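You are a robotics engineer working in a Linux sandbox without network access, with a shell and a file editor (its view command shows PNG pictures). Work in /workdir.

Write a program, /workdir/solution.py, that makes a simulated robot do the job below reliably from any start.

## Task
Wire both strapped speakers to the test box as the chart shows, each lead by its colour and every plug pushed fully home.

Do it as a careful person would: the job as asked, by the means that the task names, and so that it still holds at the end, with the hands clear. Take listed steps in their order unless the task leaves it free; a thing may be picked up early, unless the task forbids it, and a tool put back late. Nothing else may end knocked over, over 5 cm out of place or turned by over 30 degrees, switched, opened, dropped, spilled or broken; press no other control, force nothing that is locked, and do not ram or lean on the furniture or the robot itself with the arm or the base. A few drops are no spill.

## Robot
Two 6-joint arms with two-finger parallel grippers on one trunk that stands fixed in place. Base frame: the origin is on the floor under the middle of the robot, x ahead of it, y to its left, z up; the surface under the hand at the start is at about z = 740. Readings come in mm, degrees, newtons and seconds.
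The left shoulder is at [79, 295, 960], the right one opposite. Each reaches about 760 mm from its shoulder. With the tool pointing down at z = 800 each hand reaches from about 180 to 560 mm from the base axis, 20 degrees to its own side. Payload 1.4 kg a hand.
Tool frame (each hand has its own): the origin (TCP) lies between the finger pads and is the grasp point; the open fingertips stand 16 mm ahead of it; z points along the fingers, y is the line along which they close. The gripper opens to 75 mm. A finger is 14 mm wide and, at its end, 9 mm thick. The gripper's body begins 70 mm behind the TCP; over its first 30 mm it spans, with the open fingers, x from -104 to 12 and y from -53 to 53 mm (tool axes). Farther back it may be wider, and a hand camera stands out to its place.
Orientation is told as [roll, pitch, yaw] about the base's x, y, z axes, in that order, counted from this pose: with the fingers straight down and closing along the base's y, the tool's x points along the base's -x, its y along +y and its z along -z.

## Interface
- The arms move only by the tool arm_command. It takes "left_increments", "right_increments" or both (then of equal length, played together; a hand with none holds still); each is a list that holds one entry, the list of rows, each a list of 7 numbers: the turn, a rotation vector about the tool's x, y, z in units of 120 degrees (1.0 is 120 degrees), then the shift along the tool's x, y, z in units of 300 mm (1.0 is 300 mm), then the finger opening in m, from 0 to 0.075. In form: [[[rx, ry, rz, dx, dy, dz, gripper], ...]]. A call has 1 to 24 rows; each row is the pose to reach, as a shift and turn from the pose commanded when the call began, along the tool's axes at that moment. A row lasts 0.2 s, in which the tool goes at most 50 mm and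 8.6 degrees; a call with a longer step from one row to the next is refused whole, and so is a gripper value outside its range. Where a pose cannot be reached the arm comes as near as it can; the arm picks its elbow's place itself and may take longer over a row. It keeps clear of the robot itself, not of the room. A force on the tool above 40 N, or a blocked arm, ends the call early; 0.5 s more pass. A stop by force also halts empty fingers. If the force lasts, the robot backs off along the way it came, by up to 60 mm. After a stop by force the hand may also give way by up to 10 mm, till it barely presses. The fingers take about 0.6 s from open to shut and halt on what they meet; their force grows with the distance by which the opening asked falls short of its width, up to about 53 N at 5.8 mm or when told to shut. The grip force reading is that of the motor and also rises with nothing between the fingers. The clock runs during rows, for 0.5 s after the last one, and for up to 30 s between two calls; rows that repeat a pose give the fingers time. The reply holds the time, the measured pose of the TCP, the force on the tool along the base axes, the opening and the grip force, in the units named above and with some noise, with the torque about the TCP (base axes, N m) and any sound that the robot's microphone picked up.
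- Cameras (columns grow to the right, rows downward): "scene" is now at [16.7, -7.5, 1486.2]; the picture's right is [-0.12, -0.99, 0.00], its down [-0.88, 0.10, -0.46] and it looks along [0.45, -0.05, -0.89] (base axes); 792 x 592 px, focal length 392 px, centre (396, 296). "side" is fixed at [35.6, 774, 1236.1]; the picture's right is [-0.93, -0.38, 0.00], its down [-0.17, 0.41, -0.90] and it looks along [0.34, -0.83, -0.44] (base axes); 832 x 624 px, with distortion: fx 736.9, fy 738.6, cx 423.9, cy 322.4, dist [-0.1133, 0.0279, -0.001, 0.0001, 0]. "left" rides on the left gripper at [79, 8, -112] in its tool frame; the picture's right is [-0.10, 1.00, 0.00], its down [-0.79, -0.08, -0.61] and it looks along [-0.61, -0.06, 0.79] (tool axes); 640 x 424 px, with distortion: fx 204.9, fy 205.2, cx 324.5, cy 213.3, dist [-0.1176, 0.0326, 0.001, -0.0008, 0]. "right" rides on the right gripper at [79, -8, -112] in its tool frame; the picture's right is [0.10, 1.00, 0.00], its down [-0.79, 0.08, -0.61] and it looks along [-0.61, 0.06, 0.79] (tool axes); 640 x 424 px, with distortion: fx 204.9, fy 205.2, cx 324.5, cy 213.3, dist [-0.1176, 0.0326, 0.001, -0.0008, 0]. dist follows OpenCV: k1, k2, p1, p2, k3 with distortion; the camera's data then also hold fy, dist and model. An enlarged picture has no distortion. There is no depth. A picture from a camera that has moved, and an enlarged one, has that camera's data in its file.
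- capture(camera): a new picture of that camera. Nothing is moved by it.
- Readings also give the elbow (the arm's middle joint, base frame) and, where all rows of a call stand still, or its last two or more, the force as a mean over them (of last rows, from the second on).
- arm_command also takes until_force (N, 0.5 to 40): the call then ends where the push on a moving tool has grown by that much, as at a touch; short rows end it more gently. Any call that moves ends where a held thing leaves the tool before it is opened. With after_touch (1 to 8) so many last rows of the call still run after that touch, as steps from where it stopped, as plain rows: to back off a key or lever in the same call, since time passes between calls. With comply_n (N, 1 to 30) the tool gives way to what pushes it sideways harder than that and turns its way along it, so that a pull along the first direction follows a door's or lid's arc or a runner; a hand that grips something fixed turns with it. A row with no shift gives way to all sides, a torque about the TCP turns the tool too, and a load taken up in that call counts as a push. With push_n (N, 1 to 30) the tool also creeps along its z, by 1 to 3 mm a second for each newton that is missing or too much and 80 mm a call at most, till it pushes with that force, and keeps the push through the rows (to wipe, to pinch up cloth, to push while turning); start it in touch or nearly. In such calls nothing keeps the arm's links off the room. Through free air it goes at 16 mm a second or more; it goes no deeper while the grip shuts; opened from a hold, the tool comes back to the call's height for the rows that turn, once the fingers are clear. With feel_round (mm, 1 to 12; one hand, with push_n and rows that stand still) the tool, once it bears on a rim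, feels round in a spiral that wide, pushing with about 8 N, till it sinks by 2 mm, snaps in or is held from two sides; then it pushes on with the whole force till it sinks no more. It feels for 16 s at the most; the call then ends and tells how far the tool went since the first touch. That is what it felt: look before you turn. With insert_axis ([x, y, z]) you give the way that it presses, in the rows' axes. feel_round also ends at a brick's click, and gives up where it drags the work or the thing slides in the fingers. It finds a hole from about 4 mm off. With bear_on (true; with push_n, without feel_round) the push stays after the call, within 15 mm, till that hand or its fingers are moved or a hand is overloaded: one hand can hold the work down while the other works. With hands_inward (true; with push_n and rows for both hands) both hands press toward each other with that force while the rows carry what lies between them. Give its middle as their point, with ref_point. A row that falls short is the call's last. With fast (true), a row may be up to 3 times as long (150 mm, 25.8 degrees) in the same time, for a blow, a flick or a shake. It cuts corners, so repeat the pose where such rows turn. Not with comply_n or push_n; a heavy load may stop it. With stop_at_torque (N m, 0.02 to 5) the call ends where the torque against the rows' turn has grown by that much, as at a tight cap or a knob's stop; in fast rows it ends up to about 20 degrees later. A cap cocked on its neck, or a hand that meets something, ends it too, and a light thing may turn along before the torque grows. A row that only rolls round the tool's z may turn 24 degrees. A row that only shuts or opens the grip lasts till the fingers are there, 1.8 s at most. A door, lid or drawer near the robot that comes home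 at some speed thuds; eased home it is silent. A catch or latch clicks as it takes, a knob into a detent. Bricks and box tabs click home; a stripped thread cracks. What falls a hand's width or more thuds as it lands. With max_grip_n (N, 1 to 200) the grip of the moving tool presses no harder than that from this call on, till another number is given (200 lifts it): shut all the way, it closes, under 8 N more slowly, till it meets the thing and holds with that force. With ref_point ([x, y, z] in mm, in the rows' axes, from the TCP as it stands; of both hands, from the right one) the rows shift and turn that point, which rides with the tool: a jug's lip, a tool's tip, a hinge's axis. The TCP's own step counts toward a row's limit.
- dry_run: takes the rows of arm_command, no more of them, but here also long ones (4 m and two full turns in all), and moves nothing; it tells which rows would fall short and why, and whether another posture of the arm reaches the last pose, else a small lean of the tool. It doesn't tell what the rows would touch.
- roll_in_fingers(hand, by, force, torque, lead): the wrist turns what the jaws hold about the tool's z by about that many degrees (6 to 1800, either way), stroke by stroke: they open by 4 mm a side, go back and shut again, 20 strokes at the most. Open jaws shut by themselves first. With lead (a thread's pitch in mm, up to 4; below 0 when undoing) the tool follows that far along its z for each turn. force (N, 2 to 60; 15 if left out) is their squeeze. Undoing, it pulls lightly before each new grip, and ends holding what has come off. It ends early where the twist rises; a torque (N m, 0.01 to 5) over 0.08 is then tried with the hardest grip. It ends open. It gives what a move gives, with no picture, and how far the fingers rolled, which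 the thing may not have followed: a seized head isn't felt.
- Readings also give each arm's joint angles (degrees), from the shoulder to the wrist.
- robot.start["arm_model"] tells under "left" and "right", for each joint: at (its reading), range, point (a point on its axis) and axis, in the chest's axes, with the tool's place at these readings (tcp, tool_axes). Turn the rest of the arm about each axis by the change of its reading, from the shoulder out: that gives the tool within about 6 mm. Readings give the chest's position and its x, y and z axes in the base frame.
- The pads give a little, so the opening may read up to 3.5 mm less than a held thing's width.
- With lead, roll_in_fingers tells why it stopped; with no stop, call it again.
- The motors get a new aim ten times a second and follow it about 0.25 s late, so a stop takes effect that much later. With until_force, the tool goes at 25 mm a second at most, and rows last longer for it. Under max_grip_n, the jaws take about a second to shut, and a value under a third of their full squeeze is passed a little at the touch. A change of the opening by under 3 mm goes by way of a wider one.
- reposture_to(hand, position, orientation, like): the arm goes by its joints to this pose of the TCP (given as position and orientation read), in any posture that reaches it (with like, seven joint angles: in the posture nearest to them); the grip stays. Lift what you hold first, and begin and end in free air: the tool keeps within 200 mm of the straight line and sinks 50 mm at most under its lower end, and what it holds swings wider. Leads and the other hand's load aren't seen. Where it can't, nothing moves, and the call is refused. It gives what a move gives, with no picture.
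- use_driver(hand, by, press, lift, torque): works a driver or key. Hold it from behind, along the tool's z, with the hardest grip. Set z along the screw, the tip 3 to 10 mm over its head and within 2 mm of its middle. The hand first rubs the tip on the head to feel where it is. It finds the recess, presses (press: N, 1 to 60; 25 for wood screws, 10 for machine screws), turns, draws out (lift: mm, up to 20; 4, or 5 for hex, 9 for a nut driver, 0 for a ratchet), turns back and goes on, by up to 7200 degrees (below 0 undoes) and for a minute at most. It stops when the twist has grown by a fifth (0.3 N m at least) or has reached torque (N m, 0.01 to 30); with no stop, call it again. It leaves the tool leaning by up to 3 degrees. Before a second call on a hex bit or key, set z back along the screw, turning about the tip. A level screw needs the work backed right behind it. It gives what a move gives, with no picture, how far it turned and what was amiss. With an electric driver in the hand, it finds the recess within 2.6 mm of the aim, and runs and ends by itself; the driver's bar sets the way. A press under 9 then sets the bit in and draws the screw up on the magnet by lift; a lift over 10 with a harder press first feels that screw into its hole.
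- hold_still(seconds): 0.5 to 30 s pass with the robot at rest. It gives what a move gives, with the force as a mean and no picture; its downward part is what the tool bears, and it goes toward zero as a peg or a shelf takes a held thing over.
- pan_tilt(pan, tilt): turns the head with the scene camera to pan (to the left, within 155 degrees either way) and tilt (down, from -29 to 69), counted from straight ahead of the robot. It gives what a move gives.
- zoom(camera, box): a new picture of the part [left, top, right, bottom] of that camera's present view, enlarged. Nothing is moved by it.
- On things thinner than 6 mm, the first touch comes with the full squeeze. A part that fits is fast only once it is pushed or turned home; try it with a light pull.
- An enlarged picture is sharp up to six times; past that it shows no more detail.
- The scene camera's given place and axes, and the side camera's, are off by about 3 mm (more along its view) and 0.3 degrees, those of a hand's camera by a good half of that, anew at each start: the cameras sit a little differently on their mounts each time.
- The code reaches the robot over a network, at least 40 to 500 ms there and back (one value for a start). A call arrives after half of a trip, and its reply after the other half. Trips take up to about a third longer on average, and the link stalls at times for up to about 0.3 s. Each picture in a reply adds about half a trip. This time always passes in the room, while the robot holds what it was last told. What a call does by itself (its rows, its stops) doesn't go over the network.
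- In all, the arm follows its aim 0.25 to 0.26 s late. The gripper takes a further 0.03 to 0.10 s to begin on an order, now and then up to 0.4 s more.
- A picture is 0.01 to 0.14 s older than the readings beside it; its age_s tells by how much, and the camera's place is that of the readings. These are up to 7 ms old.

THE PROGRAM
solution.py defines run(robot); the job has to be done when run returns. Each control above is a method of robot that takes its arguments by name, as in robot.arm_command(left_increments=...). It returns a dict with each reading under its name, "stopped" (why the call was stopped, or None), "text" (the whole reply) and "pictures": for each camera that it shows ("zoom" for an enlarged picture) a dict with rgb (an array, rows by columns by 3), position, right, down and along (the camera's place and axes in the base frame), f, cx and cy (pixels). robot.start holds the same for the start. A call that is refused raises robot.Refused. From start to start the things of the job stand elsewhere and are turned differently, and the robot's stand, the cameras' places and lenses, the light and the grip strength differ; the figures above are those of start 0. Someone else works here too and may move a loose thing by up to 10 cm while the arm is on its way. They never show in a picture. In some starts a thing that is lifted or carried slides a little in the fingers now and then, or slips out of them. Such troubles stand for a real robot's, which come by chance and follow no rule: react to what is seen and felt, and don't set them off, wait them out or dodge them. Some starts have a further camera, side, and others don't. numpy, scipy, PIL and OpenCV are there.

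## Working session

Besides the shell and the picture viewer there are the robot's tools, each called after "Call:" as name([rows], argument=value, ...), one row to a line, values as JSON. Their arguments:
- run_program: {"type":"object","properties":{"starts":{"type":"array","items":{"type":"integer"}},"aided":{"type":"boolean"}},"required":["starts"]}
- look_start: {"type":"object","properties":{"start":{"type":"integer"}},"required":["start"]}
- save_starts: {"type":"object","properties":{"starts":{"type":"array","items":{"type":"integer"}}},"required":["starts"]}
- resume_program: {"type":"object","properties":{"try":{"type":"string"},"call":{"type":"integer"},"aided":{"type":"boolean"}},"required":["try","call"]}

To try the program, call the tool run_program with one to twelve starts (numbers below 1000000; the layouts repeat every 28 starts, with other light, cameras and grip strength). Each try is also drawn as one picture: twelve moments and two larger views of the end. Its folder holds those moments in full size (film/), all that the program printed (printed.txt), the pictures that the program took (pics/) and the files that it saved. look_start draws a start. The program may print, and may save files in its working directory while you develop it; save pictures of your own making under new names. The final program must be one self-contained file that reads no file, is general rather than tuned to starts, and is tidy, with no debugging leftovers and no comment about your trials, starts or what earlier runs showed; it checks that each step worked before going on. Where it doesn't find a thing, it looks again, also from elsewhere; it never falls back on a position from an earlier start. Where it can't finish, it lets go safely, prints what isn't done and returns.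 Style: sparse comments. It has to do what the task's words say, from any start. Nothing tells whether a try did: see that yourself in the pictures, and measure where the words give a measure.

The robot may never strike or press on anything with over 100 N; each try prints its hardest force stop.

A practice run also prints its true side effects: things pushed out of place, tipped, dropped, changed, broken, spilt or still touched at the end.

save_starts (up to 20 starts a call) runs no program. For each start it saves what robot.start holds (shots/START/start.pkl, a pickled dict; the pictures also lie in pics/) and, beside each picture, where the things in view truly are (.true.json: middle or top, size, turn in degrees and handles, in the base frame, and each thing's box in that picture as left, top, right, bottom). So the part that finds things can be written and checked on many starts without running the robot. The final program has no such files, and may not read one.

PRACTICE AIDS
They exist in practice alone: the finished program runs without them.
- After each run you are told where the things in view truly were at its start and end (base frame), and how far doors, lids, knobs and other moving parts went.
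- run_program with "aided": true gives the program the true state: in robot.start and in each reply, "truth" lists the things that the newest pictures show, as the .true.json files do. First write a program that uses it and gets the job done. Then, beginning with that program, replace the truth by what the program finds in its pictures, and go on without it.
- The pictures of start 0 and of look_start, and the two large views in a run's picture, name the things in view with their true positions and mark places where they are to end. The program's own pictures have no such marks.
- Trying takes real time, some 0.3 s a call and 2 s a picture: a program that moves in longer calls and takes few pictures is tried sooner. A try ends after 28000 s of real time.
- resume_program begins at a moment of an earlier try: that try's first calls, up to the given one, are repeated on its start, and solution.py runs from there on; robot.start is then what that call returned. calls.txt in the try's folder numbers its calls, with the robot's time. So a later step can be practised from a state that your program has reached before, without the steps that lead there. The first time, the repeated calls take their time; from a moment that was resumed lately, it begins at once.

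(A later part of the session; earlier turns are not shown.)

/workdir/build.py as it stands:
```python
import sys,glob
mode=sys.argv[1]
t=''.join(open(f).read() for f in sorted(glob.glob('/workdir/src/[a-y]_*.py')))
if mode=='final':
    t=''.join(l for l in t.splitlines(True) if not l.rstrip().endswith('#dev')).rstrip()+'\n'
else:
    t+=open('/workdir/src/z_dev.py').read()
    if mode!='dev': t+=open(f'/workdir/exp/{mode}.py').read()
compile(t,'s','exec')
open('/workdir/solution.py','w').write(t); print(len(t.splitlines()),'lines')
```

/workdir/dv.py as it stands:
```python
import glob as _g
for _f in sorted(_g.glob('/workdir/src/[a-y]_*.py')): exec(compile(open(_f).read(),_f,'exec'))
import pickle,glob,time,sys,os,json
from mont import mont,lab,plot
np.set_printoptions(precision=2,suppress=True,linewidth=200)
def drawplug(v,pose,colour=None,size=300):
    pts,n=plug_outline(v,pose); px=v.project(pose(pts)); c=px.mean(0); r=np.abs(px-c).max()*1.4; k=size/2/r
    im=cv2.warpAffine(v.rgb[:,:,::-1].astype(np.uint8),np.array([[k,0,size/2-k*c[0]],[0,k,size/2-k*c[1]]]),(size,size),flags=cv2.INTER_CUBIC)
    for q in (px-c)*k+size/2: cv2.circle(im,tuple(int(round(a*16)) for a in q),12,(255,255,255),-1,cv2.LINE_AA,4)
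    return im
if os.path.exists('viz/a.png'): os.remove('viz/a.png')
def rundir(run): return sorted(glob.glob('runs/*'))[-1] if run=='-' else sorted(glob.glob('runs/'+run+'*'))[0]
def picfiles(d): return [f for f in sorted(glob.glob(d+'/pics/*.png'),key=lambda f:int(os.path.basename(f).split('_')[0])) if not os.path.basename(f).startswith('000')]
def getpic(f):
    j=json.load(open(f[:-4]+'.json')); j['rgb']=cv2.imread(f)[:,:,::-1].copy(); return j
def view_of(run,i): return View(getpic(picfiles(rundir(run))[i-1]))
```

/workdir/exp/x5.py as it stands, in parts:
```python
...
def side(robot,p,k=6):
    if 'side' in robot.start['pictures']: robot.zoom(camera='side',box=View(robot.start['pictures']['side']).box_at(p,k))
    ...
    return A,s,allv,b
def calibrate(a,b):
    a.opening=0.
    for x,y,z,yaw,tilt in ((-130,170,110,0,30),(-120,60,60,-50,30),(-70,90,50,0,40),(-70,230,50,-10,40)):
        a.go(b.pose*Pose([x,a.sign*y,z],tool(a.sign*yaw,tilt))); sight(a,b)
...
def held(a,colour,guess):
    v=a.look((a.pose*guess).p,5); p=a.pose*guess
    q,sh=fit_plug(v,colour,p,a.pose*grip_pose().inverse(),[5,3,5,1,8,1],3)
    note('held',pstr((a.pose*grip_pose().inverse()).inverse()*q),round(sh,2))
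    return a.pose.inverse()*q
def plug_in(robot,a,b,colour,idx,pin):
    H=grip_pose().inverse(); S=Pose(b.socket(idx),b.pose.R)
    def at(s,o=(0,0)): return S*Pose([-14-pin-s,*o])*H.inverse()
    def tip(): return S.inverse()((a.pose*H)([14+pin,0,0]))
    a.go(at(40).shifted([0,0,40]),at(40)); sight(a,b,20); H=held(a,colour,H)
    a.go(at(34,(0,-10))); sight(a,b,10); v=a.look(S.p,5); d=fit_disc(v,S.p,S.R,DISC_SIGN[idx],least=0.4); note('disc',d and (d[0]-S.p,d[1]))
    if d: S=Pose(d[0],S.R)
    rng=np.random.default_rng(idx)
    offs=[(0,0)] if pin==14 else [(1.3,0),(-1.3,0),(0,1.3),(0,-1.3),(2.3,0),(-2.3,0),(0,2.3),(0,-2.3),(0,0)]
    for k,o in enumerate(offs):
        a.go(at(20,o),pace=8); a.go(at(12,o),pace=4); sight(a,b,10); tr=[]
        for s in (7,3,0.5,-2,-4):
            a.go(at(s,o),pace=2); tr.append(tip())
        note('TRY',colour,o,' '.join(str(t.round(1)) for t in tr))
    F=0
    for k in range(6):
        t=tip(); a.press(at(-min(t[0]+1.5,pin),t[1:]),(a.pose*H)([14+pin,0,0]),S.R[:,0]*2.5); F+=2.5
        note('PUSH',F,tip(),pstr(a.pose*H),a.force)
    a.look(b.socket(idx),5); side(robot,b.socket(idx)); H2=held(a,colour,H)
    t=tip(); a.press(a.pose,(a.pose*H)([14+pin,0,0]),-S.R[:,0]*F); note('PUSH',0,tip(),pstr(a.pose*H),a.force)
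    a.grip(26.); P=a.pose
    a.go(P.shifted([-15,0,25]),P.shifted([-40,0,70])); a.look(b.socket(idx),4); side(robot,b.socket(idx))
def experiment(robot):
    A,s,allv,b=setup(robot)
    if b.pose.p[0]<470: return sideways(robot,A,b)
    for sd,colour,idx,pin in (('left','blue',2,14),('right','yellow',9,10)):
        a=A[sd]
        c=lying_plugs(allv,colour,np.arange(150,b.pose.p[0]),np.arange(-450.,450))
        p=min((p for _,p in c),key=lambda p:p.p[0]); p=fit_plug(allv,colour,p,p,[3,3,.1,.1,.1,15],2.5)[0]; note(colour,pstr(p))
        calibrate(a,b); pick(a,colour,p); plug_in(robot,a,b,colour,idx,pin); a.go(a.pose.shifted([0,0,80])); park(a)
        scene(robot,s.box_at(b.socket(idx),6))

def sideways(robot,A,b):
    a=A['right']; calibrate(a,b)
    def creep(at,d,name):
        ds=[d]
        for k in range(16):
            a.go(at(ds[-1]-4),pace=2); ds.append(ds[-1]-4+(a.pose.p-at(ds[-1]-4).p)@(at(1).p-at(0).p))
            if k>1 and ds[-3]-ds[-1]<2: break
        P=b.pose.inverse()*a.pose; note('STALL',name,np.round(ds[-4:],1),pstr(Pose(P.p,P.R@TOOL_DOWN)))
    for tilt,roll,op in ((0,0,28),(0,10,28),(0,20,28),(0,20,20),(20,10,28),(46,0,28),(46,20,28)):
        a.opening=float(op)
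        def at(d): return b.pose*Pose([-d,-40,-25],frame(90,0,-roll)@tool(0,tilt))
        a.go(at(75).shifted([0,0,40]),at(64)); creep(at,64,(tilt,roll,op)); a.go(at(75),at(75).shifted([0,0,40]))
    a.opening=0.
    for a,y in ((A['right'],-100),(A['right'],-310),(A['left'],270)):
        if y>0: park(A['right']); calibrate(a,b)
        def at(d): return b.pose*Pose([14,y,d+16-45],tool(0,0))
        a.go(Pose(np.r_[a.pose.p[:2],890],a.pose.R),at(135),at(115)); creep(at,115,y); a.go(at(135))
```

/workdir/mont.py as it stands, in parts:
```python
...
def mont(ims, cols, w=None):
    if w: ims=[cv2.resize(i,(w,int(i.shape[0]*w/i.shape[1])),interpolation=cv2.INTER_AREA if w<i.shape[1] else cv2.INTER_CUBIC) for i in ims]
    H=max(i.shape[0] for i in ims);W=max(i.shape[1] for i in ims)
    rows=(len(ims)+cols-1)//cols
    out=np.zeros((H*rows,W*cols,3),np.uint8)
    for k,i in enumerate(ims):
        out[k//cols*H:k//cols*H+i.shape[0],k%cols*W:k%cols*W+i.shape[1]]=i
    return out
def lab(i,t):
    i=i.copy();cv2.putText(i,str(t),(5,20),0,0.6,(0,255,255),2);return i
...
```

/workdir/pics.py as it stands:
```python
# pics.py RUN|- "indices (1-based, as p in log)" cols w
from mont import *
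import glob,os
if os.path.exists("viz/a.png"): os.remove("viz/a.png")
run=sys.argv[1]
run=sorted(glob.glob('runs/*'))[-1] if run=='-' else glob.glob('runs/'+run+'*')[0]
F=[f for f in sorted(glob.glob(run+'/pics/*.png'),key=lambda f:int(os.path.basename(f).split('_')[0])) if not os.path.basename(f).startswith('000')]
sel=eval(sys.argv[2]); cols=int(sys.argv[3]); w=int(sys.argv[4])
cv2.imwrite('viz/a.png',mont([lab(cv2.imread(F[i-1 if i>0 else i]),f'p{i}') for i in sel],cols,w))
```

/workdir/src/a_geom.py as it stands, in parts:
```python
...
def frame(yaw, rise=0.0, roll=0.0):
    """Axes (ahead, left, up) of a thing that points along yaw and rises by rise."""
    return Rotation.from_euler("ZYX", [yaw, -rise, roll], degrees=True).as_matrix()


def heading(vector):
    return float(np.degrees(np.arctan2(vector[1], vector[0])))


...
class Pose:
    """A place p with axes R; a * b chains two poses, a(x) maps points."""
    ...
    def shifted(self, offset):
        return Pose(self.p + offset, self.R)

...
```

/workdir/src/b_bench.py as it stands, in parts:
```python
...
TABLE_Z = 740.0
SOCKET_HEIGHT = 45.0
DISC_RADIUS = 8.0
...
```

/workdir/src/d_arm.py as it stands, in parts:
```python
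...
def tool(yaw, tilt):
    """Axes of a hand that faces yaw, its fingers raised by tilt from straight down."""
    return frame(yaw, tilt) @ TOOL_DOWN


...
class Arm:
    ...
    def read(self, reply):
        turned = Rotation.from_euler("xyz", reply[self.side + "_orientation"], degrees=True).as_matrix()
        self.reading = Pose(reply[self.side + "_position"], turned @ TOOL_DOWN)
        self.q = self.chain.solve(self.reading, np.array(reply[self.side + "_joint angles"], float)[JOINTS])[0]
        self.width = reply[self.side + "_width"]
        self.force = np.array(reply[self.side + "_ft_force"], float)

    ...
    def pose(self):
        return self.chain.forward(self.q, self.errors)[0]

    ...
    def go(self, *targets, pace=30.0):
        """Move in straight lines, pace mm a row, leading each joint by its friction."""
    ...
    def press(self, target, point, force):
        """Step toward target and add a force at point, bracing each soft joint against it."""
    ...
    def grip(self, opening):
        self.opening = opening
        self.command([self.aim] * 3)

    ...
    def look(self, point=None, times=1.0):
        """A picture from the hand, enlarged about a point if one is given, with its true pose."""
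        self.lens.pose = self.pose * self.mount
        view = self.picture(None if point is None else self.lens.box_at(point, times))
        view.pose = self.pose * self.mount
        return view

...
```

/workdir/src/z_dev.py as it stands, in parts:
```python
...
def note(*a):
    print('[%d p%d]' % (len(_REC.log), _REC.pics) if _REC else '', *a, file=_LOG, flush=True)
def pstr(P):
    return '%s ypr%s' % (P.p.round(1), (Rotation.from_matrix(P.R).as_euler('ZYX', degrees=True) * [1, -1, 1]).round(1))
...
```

Call:
run_program(starts=[0,7])

```text
start 0: the program ran to its end; ended at 240 s after 173 calls; force stops 0; side effects: none; picture: runs/014_start0/film.png
truly, at the start (base frame, mm): green audio lead middle [266.0, -272.0, 743.0]; green audio plug middle [247.0, -99.0, 747.0], turned -56.0 degrees; green audio plug middle [291.0, -100.0, 747.0], turned -56.0 degrees; blue audio lead middle [297.0, 210.0, 744.0]; blue audio plug middle [386.0, 65.0, 747.0], turned -49.0 degrees; blue audio plug middle [427.0, 89.0, 747.0], turned 110.0 degrees; red power lead middle [336.0, 157.0, 744.0]; red power plug middle [248.0, 9.0, 747.0], turned -59.0 degrees; red power plug middle [291.0, -7.0, 747.0], turned 173.0 degrees; yellow power lead middle [435.0, -183.0, 743.0]; yellow power plug middle [393.0, -16.0, 747.0], turned 111.0 degrees; yellow power plug middle [437.0, -11.0, 747.0], turned 142.0 degrees
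truly, at the end (base frame, mm): green audio lead middle [266.0, -272.0, 743.0]; green audio plug middle [247.0, -99.0, 747.0], turned -56.0 degrees; green audio plug middle [291.0, -100.0, 747.0], turned -56.0 degrees; blue audio lead middle [318.0, 209.0, 749.0]; blue audio plug middle [481.0, 165.0, 787.0], turned 164.0 degrees; blue audio plug middle [427.0, 89.0, 747.0], turned 168.0 degrees; red power lead middle [338.0, 158.0, 745.0]; red power plug middle [249.0, 12.0, 747.0], turned 8.0 degrees; red power plug middle [291.0, -7.0, 747.0], turned 85.0 degrees; yellow power lead middle [426.0, -242.0, 751.0]; yellow power plug middle [483.0, -265.0, 788.0], turned 166.0 degrees; yellow power plug middle [437.0, -12.0, 747.0], turned 104.0 degrees

start 7: the program ran to its end; ended at 152 s after 99 calls; force stops 0; side effects: none; picture: runs/014_start7/film.png
truly, at the start (base frame, mm): green audio lead middle [226.0, -333.0, 743.0]; green audio plug middle [211.0, -159.0, 747.0], turned -91.0 degrees; green audio plug middle [255.0, -162.0, 747.0], turned -91.0 degrees; blue audio lead middle [416.0, 146.0, 777.0]; blue audio plug middle [336.0, 11.0, 747.0], turned 109.0 degrees; blue audio plug middle [373.0, -14.0, 747.0], turned 72.0 degrees; red power lead middle [286.0, 188.0, 743.0]; red power plug middle [191.0, 45.0, 747.0], turned 24.0 degrees; red power plug middle [231.0, 26.0, 747.0], turned 23.0 degrees; yellow power lead middle [229.0, -217.0, 743.0]; yellow power plug middle [253.0, -47.0, 747.0], turned 0.0 degrees; yellow power plug middle [296.0, -58.0, 747.0], turned 40.0 degrees
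truly, at the end (base frame, mm): green audio lead middle [226.0, -333.0, 743.0]; green audio plug middle [211.0, -159.0, 747.0], turned -91.0 degrees; green audio plug middle [255.0, -162.0, 747.0], turned -91.0 degrees; blue audio lead middle [416.0, 145.0, 776.0]; blue audio plug middle [336.0, 11.0, 747.0], turned 79.0 degrees; blue audio plug middle [373.0, -14.0, 747.0], turned 40.0 degrees; red power lead middle [286.0, 188.0, 743.0]; red power plug middle [191.0, 45.0, 747.0], turned 24.0 degrees; red power plug middle [231.0, 26.0, 747.0], turned 23.0 degrees; yellow power lead middle [229.0, -217.0, 743.0]; yellow power plug middle [253.0, -47.0, 747.0], turned 0.0 degrees; yellow power plug middle [296.0, -58.0, 747.0], turned 40.0 degrees; wiring chart middle [705.0, -147.0, 873.0], turned -90.0 degrees
```

```bash
cd /workdir && grep -hE "STALL|TRY|PUSH|held|disc|plug|END|Error|sound|click|stopped" runs/014*/log.txt | cut -c1-200
```

```text
[18 p10] plug [386.6  67.8 746.1] ypr[-49.1  -1.7  -0.6] 1.0 0.90309674
[20 p11] plug [386.1  69.2 746.4] ypr[-48.8  -2.5  -0.4] 1.0 0.85708797
[25 p12] plug low [-1.3  0.7  0.6] ypr[ 0.3 -2.7 -0.4] 0.8416666666666667
[30 p14] held [ 0.2  0.1 -1.9] ypr[  0.2 -10.5  -0.2] 0.76
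[33 p16] disc (array([0.  , 0.51, 0.7 ]), np.float64(8.135589471905194))
[41 p17] TRY blue (0, 0) [-8.1  1.4 -2.1] [-3.9 -0.5 -0.7] [-0.9  0.3 -1. ] [ 2.6 -0.2 -0. ] [ 2.9  0.6 -1.6]
[42 p17] PUSH 2.5 [ 4.96  1.29 -0.93] [478.6 172.3 784.8] ypr[-0.  -0.1  0.1] [-8.3  1.7  4.5]
[43 p17] PUSH 5.0 [ 5.38  1.78 -0.76] [479.  172.8 784.9] ypr[-0.  -0.   0.1] [-8.7 -0.4  4. ]
[44 p17] PUSH 7.5 [ 6.22  1.76 -0.31] [479.9 172.8 785.3] ypr[-0.   0.2  0.1] [-14.2   1.4   1.2]
[45 p17] PUSH 10.0 [ 7.12  2.33 -0.02] [480.8 173.3 785.6] ypr[-0.1  0.2  0.2] [-15.   -0.3   1.8]
[46 p17] PUSH 12.5 [ 8.81  1.49 -2.42] [482.5 172.6 783.2] ypr[-0.3  0.2  0. ] [-12.7   0.4   2.1]
[47 p17] PUSH 15.0 [14.51  1.37 -1.81] [488.2 172.5 784. ] ypr[-0.4 -0.2 -0.5] [-20.2   3.7   1.6]
[50 p20] held [-0.9  0.2 -0.1] ypr[ 0.1 -3.  -0.4] 0.73
[51 p20] PUSH 0 [11.54 -0.4  -4.9 ] [485.2 170.9 781.2] ypr[-0.7 -0.9 -0.5] [-3.2  0.   0.8]
[68 p28] plug [390.1  -7.1 744.8] ypr[97.3 -0.   0.1] 0.9166666666666666 0.84464824
[70 p29] plug [389.6  -5.9 744.3] ypr[96.8  0.3  0.5] 1.0 0.9276764
[76 p30] plug low [-1.2 -0.4 -1.4] ypr[-0.2  0.1  0.1] 0.9391304347826087
[81 p32] held [-1.7 -0.4 -1.1] ypr[ 0.3 -0.4  0. ] 0.71
[84 p34] disc (array([0.  , 0.62, 0.34]), np.float64(8.088190408411307))
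[92 p35] TRY yellow (1.3, 0) [-6.9  0.7  0.2] [-2.8  0.9 -0.3] [-1.7  1.2  0.4] [1.5 1.6 0.2] [ 3.3  0.1 -1.4]
[100 p36] TRY yellow (-1.3, 0) [-6.4 -1.  -0.1] [-4.3 -2.4 -0.8] [-0.2 -0.3  0.2] [ 2.  -2.6  0.9] [ 1.9 -0.7 -2.2]
[108 p37] TRY yellow (0, 1.3) [-9.2 -0.4 -0.5] [-2.5  0.9  2. ] [-0.8 -0.9  0.6] [1.8 1.3 1.6] [ 0.8 -1.2 -2.2]
[116 p38] TRY yellow (0, -1.3) [-8.3  0.5 -2.3] [-2.3  0.3 -0.3] [-1.1  0.1 -1.6] [ 2.6 -0.  -0.2] [ 3.7 -0.3 -0.6]
[124 p39] TRY yellow (2.3, 0) [-7.6  2.6 -1.4] [-3.7  1.8  0.1] [-1.1  2.4 -0.8] [ 2.3  1.5 -0. ] [ 2.2  2.4 -0.8]
[132 p40] TRY yellow (-2.3, 0) [-6.8 -2.8  0.2] [-3.  -1.6  0.6] [-0.2 -3.9 -0.1] [ 1.8 -2.3 -0.9] [ 2.4 -2.  -1.2]
[140 p41] TRY yellow (0, 2.3) [-7.6  0.5  2.2] [-5.5 -1.1 -0.2] [-0.2 -0.2  2.5] [ 1.5 -0.1  2.3] [ 1.4  0.1 -1.2]
[148 p42] TRY yellow (0, -2.3) [-7.4 -0.7 -2.5] [-1.7 -0.4 -1.7] [-0.9  0.1 -3.1] [ 2.2 -0.1 -2.3] [ 2.5 -0.1 -2.8]
[156 p43] TRY yellow (0, 0) [-9.6 -0.4 -3. ] [-0.5  0.   1.2] [-1.1  0.6 -0.3] [ 0.1 -0.9 -1.6] [ 3.1 -0.3  0.5]
[157 p43] PUSH 2.5 [ 5.54 -0.3   0.64] [ 482.7 -258.7  786. ] ypr[-0.   0.  -0.1] [-6.4  0.1  6.4]
[158 p43] PUSH 5.0 [ 6.59 -0.57  1.45] [ 483.7 -259.   786.7] ypr[-0.1  0.2 -0. ] [-10.5  -0.5   2.1]
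[159 p43] PUSH 7.5 [ 8.65 -0.88  1.87] [ 485.8 -259.3  787. ] ypr[-0.1  0.4 -0. ] [-12.5  -1.    2.7]
[160 p43] PUSH 10.0 [10.47 -1.05  2.54] [ 487.6 -259.5  787.8] ypr[-0.   0.2  0.2] [-15.9  -0.1   2.2]
[161 p43]   mv r [ 471.8 -258.2  797.6] ypr[-0.6 45.6  0.4] lag [ 0. -0. -0.  0.  0.  0.] F [0.3 1.6 0.7] w 12.7 stopped in row 2 (right hand): the arm was blocked; the commanded pose is now the measu
[161 p43] PUSH 12.5 [ 9.39 -0.11  0.43] [ 486.5 -258.6  786.1] ypr[ 0.  -0.8  0.3] [0.3 1.6 0.7]
[162 p43] PUSH 15.0 [ 9.95 -0.14  1.31] [ 487.1 -258.6  786.7] ypr[ 0.1 -0.2  0.2] [ 4.4  1.  -3.6]
[165 p46] held [-1.6 -0.4 -1.3] ypr[-0.2 -1.6  0.3] 0.68
[166 p46]   mv r [ 471.4 -256.4  797.1] ypr[-0.  46.2  0.3] lag [ 0. -0. -0.  0.  0.  0.] F [0.4 0.1 0.9] w 12.7 stopped in row 12 (right hand): the arm was blocked; the commanded pose is now the meas
[166 p46] PUSH 0 [9.11 2.   0.34] [ 486.3 -256.7  785.8] ypr[ 0.5 -0.2  0.3] [0.4 0.1 0.9]
[173 p49] END real 276 cpu 20 sim None
[22 p9] STALL (0, 0, 28) [54.6 50.1 49.3 49.8] [-49.8 -39.6 -25.3] ypr[90.1 -0.3  1.2]
[34 p9] STALL (0, 10, 28) [41.5 37.9 37.6 37.9] [-37.9 -41.2 -24.8] ypr[90.1 -0.7 -8.8]
[39 p9] STALL (0, 20, 28) [64.  66.9 66.8 66.7] [-66.7 -39.5 -23.1] ypr[ 90.3  -0.2 -19.3]
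[44 p9] STALL (0, 20, 20) [64.  62.9 62.5 62.2] [-62.2 -40.  -24. ] ypr[ 90.3  -0.4 -19.3]
[49 p9] STALL (20, 10, 28) [64.  66.4 67.5 67.3] [-67.3 -42.  -24.9] ypr[93.2 19.2 -9.5]
[56 p9] STALL (46, 0, 28) [56.6 52.1 49.7 51.1] [-51.1 -41.  -25.6] ypr[88.5 45.6  2. ]
[61 p9] STALL (46, 20, 28) [64.  67.5 67.8 67.7] [-67.7 -40.  -24.2] ypr[108.6  43.7 -26.2]
[71 p9] STALL -100 [97.6 95.1 95.  94.4] [  14.3 -100.9   65.4] ypr[-0.1  0.1 -0.1]
[79 p9] STALL -310 [101.4  99.6  99.3  99. ] [  15.  -310.4   70. ] ypr[-0.   0.4 -0. ]
[98 p13] STALL 270 [94.  89.1 88.8 88.6] [ 14.4 270.   59.6] ypr[ 0.   0.3 -0.1]
[99 p13] END real 114 cpu 10 sim 151.6
```

```bash
cd /workdir && python pics.py 014_start0 "[12,14,16,19,20,21,22,23,30,45,48,49]" 4 450
```

```text
(no output)
```

View /workdir/viz/a.png

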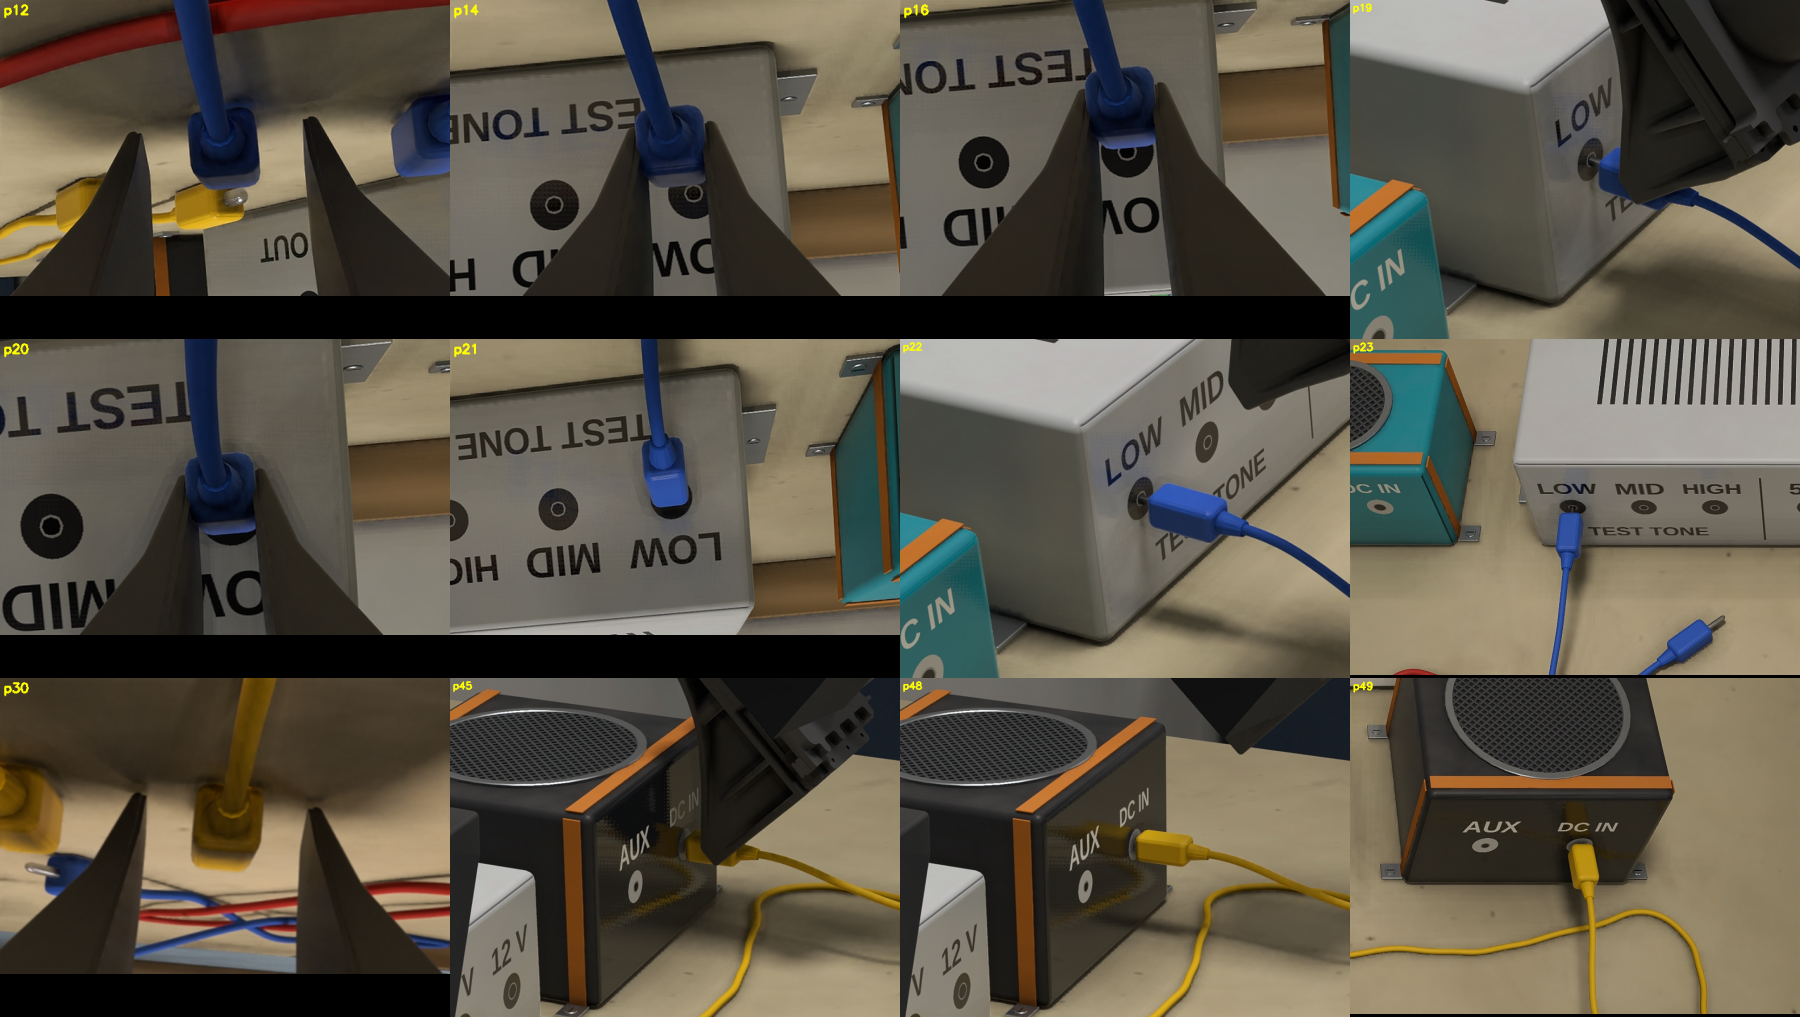

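```bash
cd /workdir && grep -E "^\[(4[567]|159|160) .*mv" runs/014_start0/log.txt | cut -c1-170; sed -i 's/^SOCKET_HEIGHT = 45.0/SOCKET_HEIGHT = 47.5/' src/b_bench.py; python - <<'EOF'
s=open('exp/x5.py').read()
s=s[:s.index('def sideways')]
s=s.replace("    if b.pose.p[0]<470: return sideways(robot,A,b)\n","")
s=s.replace("offs=[(0,0)] if pin==14 else [(1.3,0),(-1.3,0),(0,1.3),(0,-1.3),(2.3,0),(-2.3,0),(0,2.3),(0,-2.3),(0,0)]","offs=[(0,0)]")
s=s.replace("[5,3,5,1,8,1]","[5,3,5,1,1,1]")
a=s.index("    F=0\n"); b=s.index("    a.grip(26.)")
s=s[:a]+'''    def tr():
        o=robot.hold_still(seconds=0.5); a.read(o)
        return [t['centre'] for t in o['truth'] if colour in t['name'] and 'plug' in t['name'] and t['centre'][2]>770]
    F=0
    for k in range(12):
        t=tip(); o=a.press(at(-t[0],t[1:]),(a.pose*H)([14+pin,0,0]),S.R[:,0]*2); F+=2
        side(robot,S.p)
        note('PUSH',F,tip(),pstr(a.pose*H),a.force,tr())
        if o['stopped']: break
    ax=a.aim.R.T@S.R[:,0]
    for n in (12,20,28):
        o=robot.arm_command(**{a.side+'_increments':[[[0,0,0,0,0,0,0]]*12]},push_n=n,insert_axis=[float(x) for x in ax]); a.read(o); a.aim=a.reading
        side(robot,S.p); note('PUSHN',n,tip(),pstr(a.pose*H),a.force,tr(),o['stopped'])
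    a.opening=26.
    o=robot.reposture_to(hand=a.side,position=o[a.side+'_position'],orientation=o[a.side+'_orientation']); a.read(o); a.aim=a.reading; note('REPOST',tip(),pstr(a.pose*H),a.force,tr())
'''+s[b:]
s=s.replace("calibrate(a,b); pick","""calibrate(a,b)
        P=Pose(p.p,frame(heading(p.R[:,0])+a.sign*90))*Pose([25,0,25],tool(0,0)); a.opening=70.; a.go(P.shifted([0,0,70]),P); a.look(p.p,4)
        pick""")
open('exp/x6.py','w').write(s)
EOF
python build.py x6
```

```text
[45 p17]   mv l [462.1 173.3 794.5] ypr[-1.1 56.7  0.9] lag [-1.36 -0.13 -3.81 -9.03  0.93 -0.2 ] F [-15.   -0.3   1.8] w 12.5   
[46 p17]   mv l [463.8 172.7 792.1] ypr[-1.1 56.7  0.6] lag [ -1.64  -1.14  -4.56 -10.34   1.42  -0.02] F [-12.7   0.4   2.1] w 12.5   
[47 p17]   mv l [469.6 172.7 793. ] ypr[-0.3 56.3 -0.3] lag [ -1.2   -1.55  -4.36 -13.36   2.91   0.1 ] F [-20.2   3.7   1.6] w 12.5   
[159 p43]   mv r [ 470.9 -258.8  798.2] ypr[-0.5 46.8 -0. ] lag [-0.45  0.01 -3.52 -7.88 -0.08 -0.07] F [-12.5  -1.    2.7] w 12.7   
[160 p43]   mv r [ 472.7 -259.1  799. ] ypr[-0.5 46.6  0.2] lag [ -0.38  -0.24  -4.35 -10.59   0.36   0.01] F [-15.9  -0.1   2.2] w 12.7   
769 lines
```

Call:
run_program(starts=[0], aided=true)

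```text
start 0: the program ran to its end; ended at 211 s after 155 calls; force stops 2, the hardest at 40 N; side effects: none; picture: runs/015_start0/film.png
truly, at the start (base frame, mm): green audio lead middle [266.0, -272.0, 743.0]; green audio plug middle [247.0, -99.0, 747.0], turned -56.0 degrees; green audio plug middle [291.0, -100.0, 747.0], turned -56.0 degrees; blue audio lead middle [297.0, 210.0, 744.0]; blue audio plug middle [386.0, 65.0, 747.0], turned -49.0 degrees; blue audio plug middle [427.0, 89.0, 747.0], turned 110.0 degrees; red power lead middle [336.0, 157.0, 744.0]; red power plug middle [248.0, 9.0, 747.0], turned -59.0 degrees; red power plug middle [291.0, -7.0, 747.0], turned 173.0 degrees; yellow power lead middle [435.0, -183.0, 743.0]; yellow power plug middle [393.0, -16.0, 747.0], turned 111.0 degrees; yellow power plug middle [437.0, -11.0, 747.0], turned 142.0 degrees
truly, at the end (base frame, mm): green audio lead middle [266.0, -272.0, 743.0]; green audio plug middle [247.0, -99.0, 747.0], turned -56.0 degrees; green audio plug middle [291.0, -100.0, 747.0], turned -56.0 degrees; blue audio lead middle [321.0, 207.0, 750.0]; blue audio plug middle [487.0, 165.0, 788.0], turned -80.0 degrees; blue audio plug middle [427.0, 89.0, 747.0], turned 116.0 degrees; red power lead middle [338.0, 157.0, 745.0]; red power plug middle [249.0, 11.0, 747.0], turned 7.0 degrees; red power plug middle [291.0, -7.0, 747.0], turned 70.0 degrees; yellow power lead middle [427.0, -242.0, 751.0]; yellow power plug middle [482.0, -265.0, 789.0], turned 173.0 degrees; yellow power plug middle [437.0, -12.0, 747.0], turned 102.0 degrees
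```

```bash
cd /workdir && grep -hE "bench|TRY|PUSH|held|disc|plug|END|Error|sound|click|stopped|REPOST|REFUS" runs/015*/log.txt | cut -c1-200
```

```text
[8 p5] bench [499.8  50.2 787.5] ypr[-0.1 -0.   0. ] [ 298.12  242.03  120.     75.     30.    -30.    -75.   -120.   -249.57 -309.46]
[20 p11] plug [385.1  70.5 748.2] ypr[-48.7  -2.   -0.5] 1.0 0.93
[22 p12] plug [384.1  69.  749.1] ypr[-48.9  -2.2  -0.5] 1.0 0.889344
[28 p13] plug low [-0.   1.7  0.9] ypr[ 0.6 -2.3 -0.2] 0.85
[33 p15] held [ 2.6 -0.1  0.5] ypr[-0.6 -1.2  0.7] 0.72
[36 p17] disc (array([0.  , 0.68, 0.82]), np.float64(8.070037720519817))
[44 p18] TRY blue (0, 0) [-9.   0.1 -1.8] [-2.8 -0.2 -0.9] [-1.   0.2 -1. ] [ 1.5  0.2 -1.4] [ 4.6 -0.8  0. ]
[47 p19] PUSH 2 [ 6.31 -0.39  0.46] [478.3 170.5 788.7] ypr[ 0.1  0.3 -0. ] [-3.9  2.1 -0.9] [[476.0, 165.0, 788.0]]
[50 p20] PUSH 4 [6.83 0.19 1.13] [478.8 171.1 789.3] ypr[ 0.1  0.3 -0. ] [-6.8  0.8 -1.1] [[476.0, 165.0, 788.0]]
[53 p21] PUSH 6 [ 8.25 -0.01  1.19] [480.2 170.9 789.3] ypr[ 0.1  0.5 -0.1] [-10.2   2.2   0. ] [[477.0, 165.0, 788.0]]
[56 p22] PUSH 8 [10.    0.23  1.52] [482.  171.1 789.7] ypr[0.1 0.2 0. ] [-11.9   1.8  -3. ] [[478.0, 165.0, 788.0]]
[59 p23] PUSH 10 [11.48  0.3   2.12] [483.4 171.2 790.4] ypr[-0.   0.2 -0.4] [-6.6  0.9 -0.7] [[480.0, 165.0, 789.0]]
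[60 p23]   mv l [463.5 170.3 797.8] ypr[ 1.2 46.9 -1.4] lag [ 0.  0. -0.  0.  0.  0.] F [ 0.  -1.4 -0.1] w 12.6 stopped in row 2 (left hand): the arm was blocked; the commanded pose is now the measure
[62 p24] PUSH 12 [10.8  -0.94 -0.17] [482.8 170.2 788.3] ypr[-0.4 -0.3 -0.2] [ 0.  -1.4 -0.1] [[481.0, 165.0, 788.0]]
[65 p25] PUSHN 12 [14.25 -0.04 -1.32] [486.3 171.3 788.5] ypr[-0.8 -3.1  1.3] [-18.1   1.6  11.4] [[483.0, 165.0, 789.0]] None
[68 p26] PUSHN 20 [19.64  0.48 -6.6 ] [491.8 172.  784.9] ypr[-1.2 -6.6  2.3] [-26.3   3.6  18.1] [[488.0, 165.0, 788.0]] None
[71 p27] PUSHN 28 [16.88 -0.73 -5.83] [489.1 170.7 786.3] ypr[-1.1 -7.9  2.6] [ 2.2 -2.4 -1.5] [[487.0, 165.0, 788.0]] stopped in row 2 (left hand): the force on the tool passed its limit at 40 N (the
[73 p27] REPOST [16.71 -1.39 -5.76] [488.9 170.1 786.3] ypr[-1.1 -7.8  2.5] [-1.3 -0.8  0. ] [[487.0, 165.0, 788.0]]
[92 p36] plug [391.3  -8.7 746. ] ypr[96.9  0.4 -0.5] 0.9142857142857143 0.90698284
[94 p37] plug [389.1  -6.7 746.4] ypr[96.9 -0.1  0.2] 1.0 0.94220215
[100 p38] plug low [-1.5  1.  -1.3] ypr[-0.1  0.3  0.3] 0.9391304347826087
[105 p40] held [-2.  -0.4 -0.9] ypr[ 0.4  0.2 -0.1] 0.7
[108 p42] disc (array([0.  , 0.66, 0.43]), np.float64(8.097919402943958))
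[116 p43] TRY yellow (0, 0) [-7.1 -1.9  1. ] [-4.5 -1.2 -1.4] [0.9 0.5 0.7] [ 0.6 -0.6 -0.2] [ 3.2  1.  -0.5]
[119 p44] PUSH 2 [4.22 0.13 0.37] [ 479.6 -258.4  788.4] ypr[-0.1 -0.3 -0. ] [-5.8 -0.3  0.1] [[478.0, -265.0, 788.0]]
[122 p45] PUSH 4 [ 5.82 -0.13  0.9 ] [ 481.2 -258.6  788.8] ypr[-0.2  0.1 -0. ] [-2.5  0.8  2.4] [[479.0, -265.0, 788.0]]
[125 p46] PUSH 6 [ 6.58 -0.1   1.11] [ 482.  -258.5  788.9] ypr[-0.3  0.3 -0. ] [-7.8 -0.3  2. ] [[479.0, -265.0, 788.0]]
[128 p47] PUSH 8 [7.71 0.23 1.34] [ 483.1 -258.3  789.1] ypr[-0.   0.5 -0.1] [-8.  -0.4  4.4] [[480.0, -265.0, 788.0]]
[131 p48] PUSH 10 [ 8.59 -0.59  1.88] [ 484.  -259.1  789.7] ypr[-0.2  0.3 -0.1] [-9.9 -0.4  3.3] [[481.0, -265.0, 788.0]]
[134 p49] PUSH 12 [ 9.81 -0.69  2.33] [ 485.2 -259.2  790.1] ypr[-0.2  0.4 -0.1] [-16.6  -0.1  -1. ] [[481.0, -265.0, 788.0]]
[135 p49]   mv r [ 468.  -257.8  799.6] ypr[-0.7 45.3  0.4] lag [-0. -0.  0. -0. -0. -0.] F [-0.4  1.4 -0.1] w 12.5 stopped in row 2 (right hand): the arm was blocked; the commanded pose is now the me
[137 p50] PUSH 14 [6.99 0.38 0.1 ] [ 482.4 -258.2  788.2] ypr[-0.  -0.4  0.2] [-0.4  1.4 -0.1] [[481.0, -265.0, 788.0]]
[140 p51] PUSHN 12 [10.77 -0.01 -1.38] [ 486.2 -258.5  787.8] ypr[-0.1 -3.  -0.2] [-19.7  -0.7  11.6] [[484.0, -265.0, 789.0]] None
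[143 p52] PUSHN 20 [10.05 -0.17 -2.27] [ 485.6 -258.7  787.9] ypr[ 0.  -5.3 -0.3] [-29.3  -1.9  19.2] [[483.0, -265.0, 790.0]] None
[146 p53] PUSHN 28 [ 7.38  0.63 -1.3 ] [ 483.  -258.   789.5] ypr[ 0.2 -6.9 -0.2] [ 2.4  1.  -0.6] [[482.0, -265.0, 790.0]] stopped in row 3 (right hand): the force on the tool passed its limit at 40 
[148 p53] REPOST [ 7.37  1.08 -1.2 ] [ 483.  -257.6  789.6] ypr[ 0.3 -6.9 -0.2] [ 0.  -0.6 -0.3] [[482.0, -265.0, 790.0]]
[155 p56] END real 239 cpu 15 sim None
```

```bash
cd /workdir && python - <<'EOF'
exec(open('dv.py').read())
ims=[]
for i in (10,35): 
    im=view_of('015',i).rgb[:,:,::-1].astype(np.uint8); ims.append(cv2.resize(im[60:360,100:540],None,fx=2,fy=2,interpolation=cv2.INTER_CUBIC))
a=mont(ims,2)
b=mont([lab(cv2.resize(view_of('015',i).rgb[220:400,330:550,::-1].astype(np.uint8),None,fx=2,fy=2),i) for i in (24,26,27,29,50,51,52,55)],4)
cv2.imwrite('viz/a.png',np.r_[a,b[:,:a.shape[1]]])
EOF
```

```text
(no output)
```

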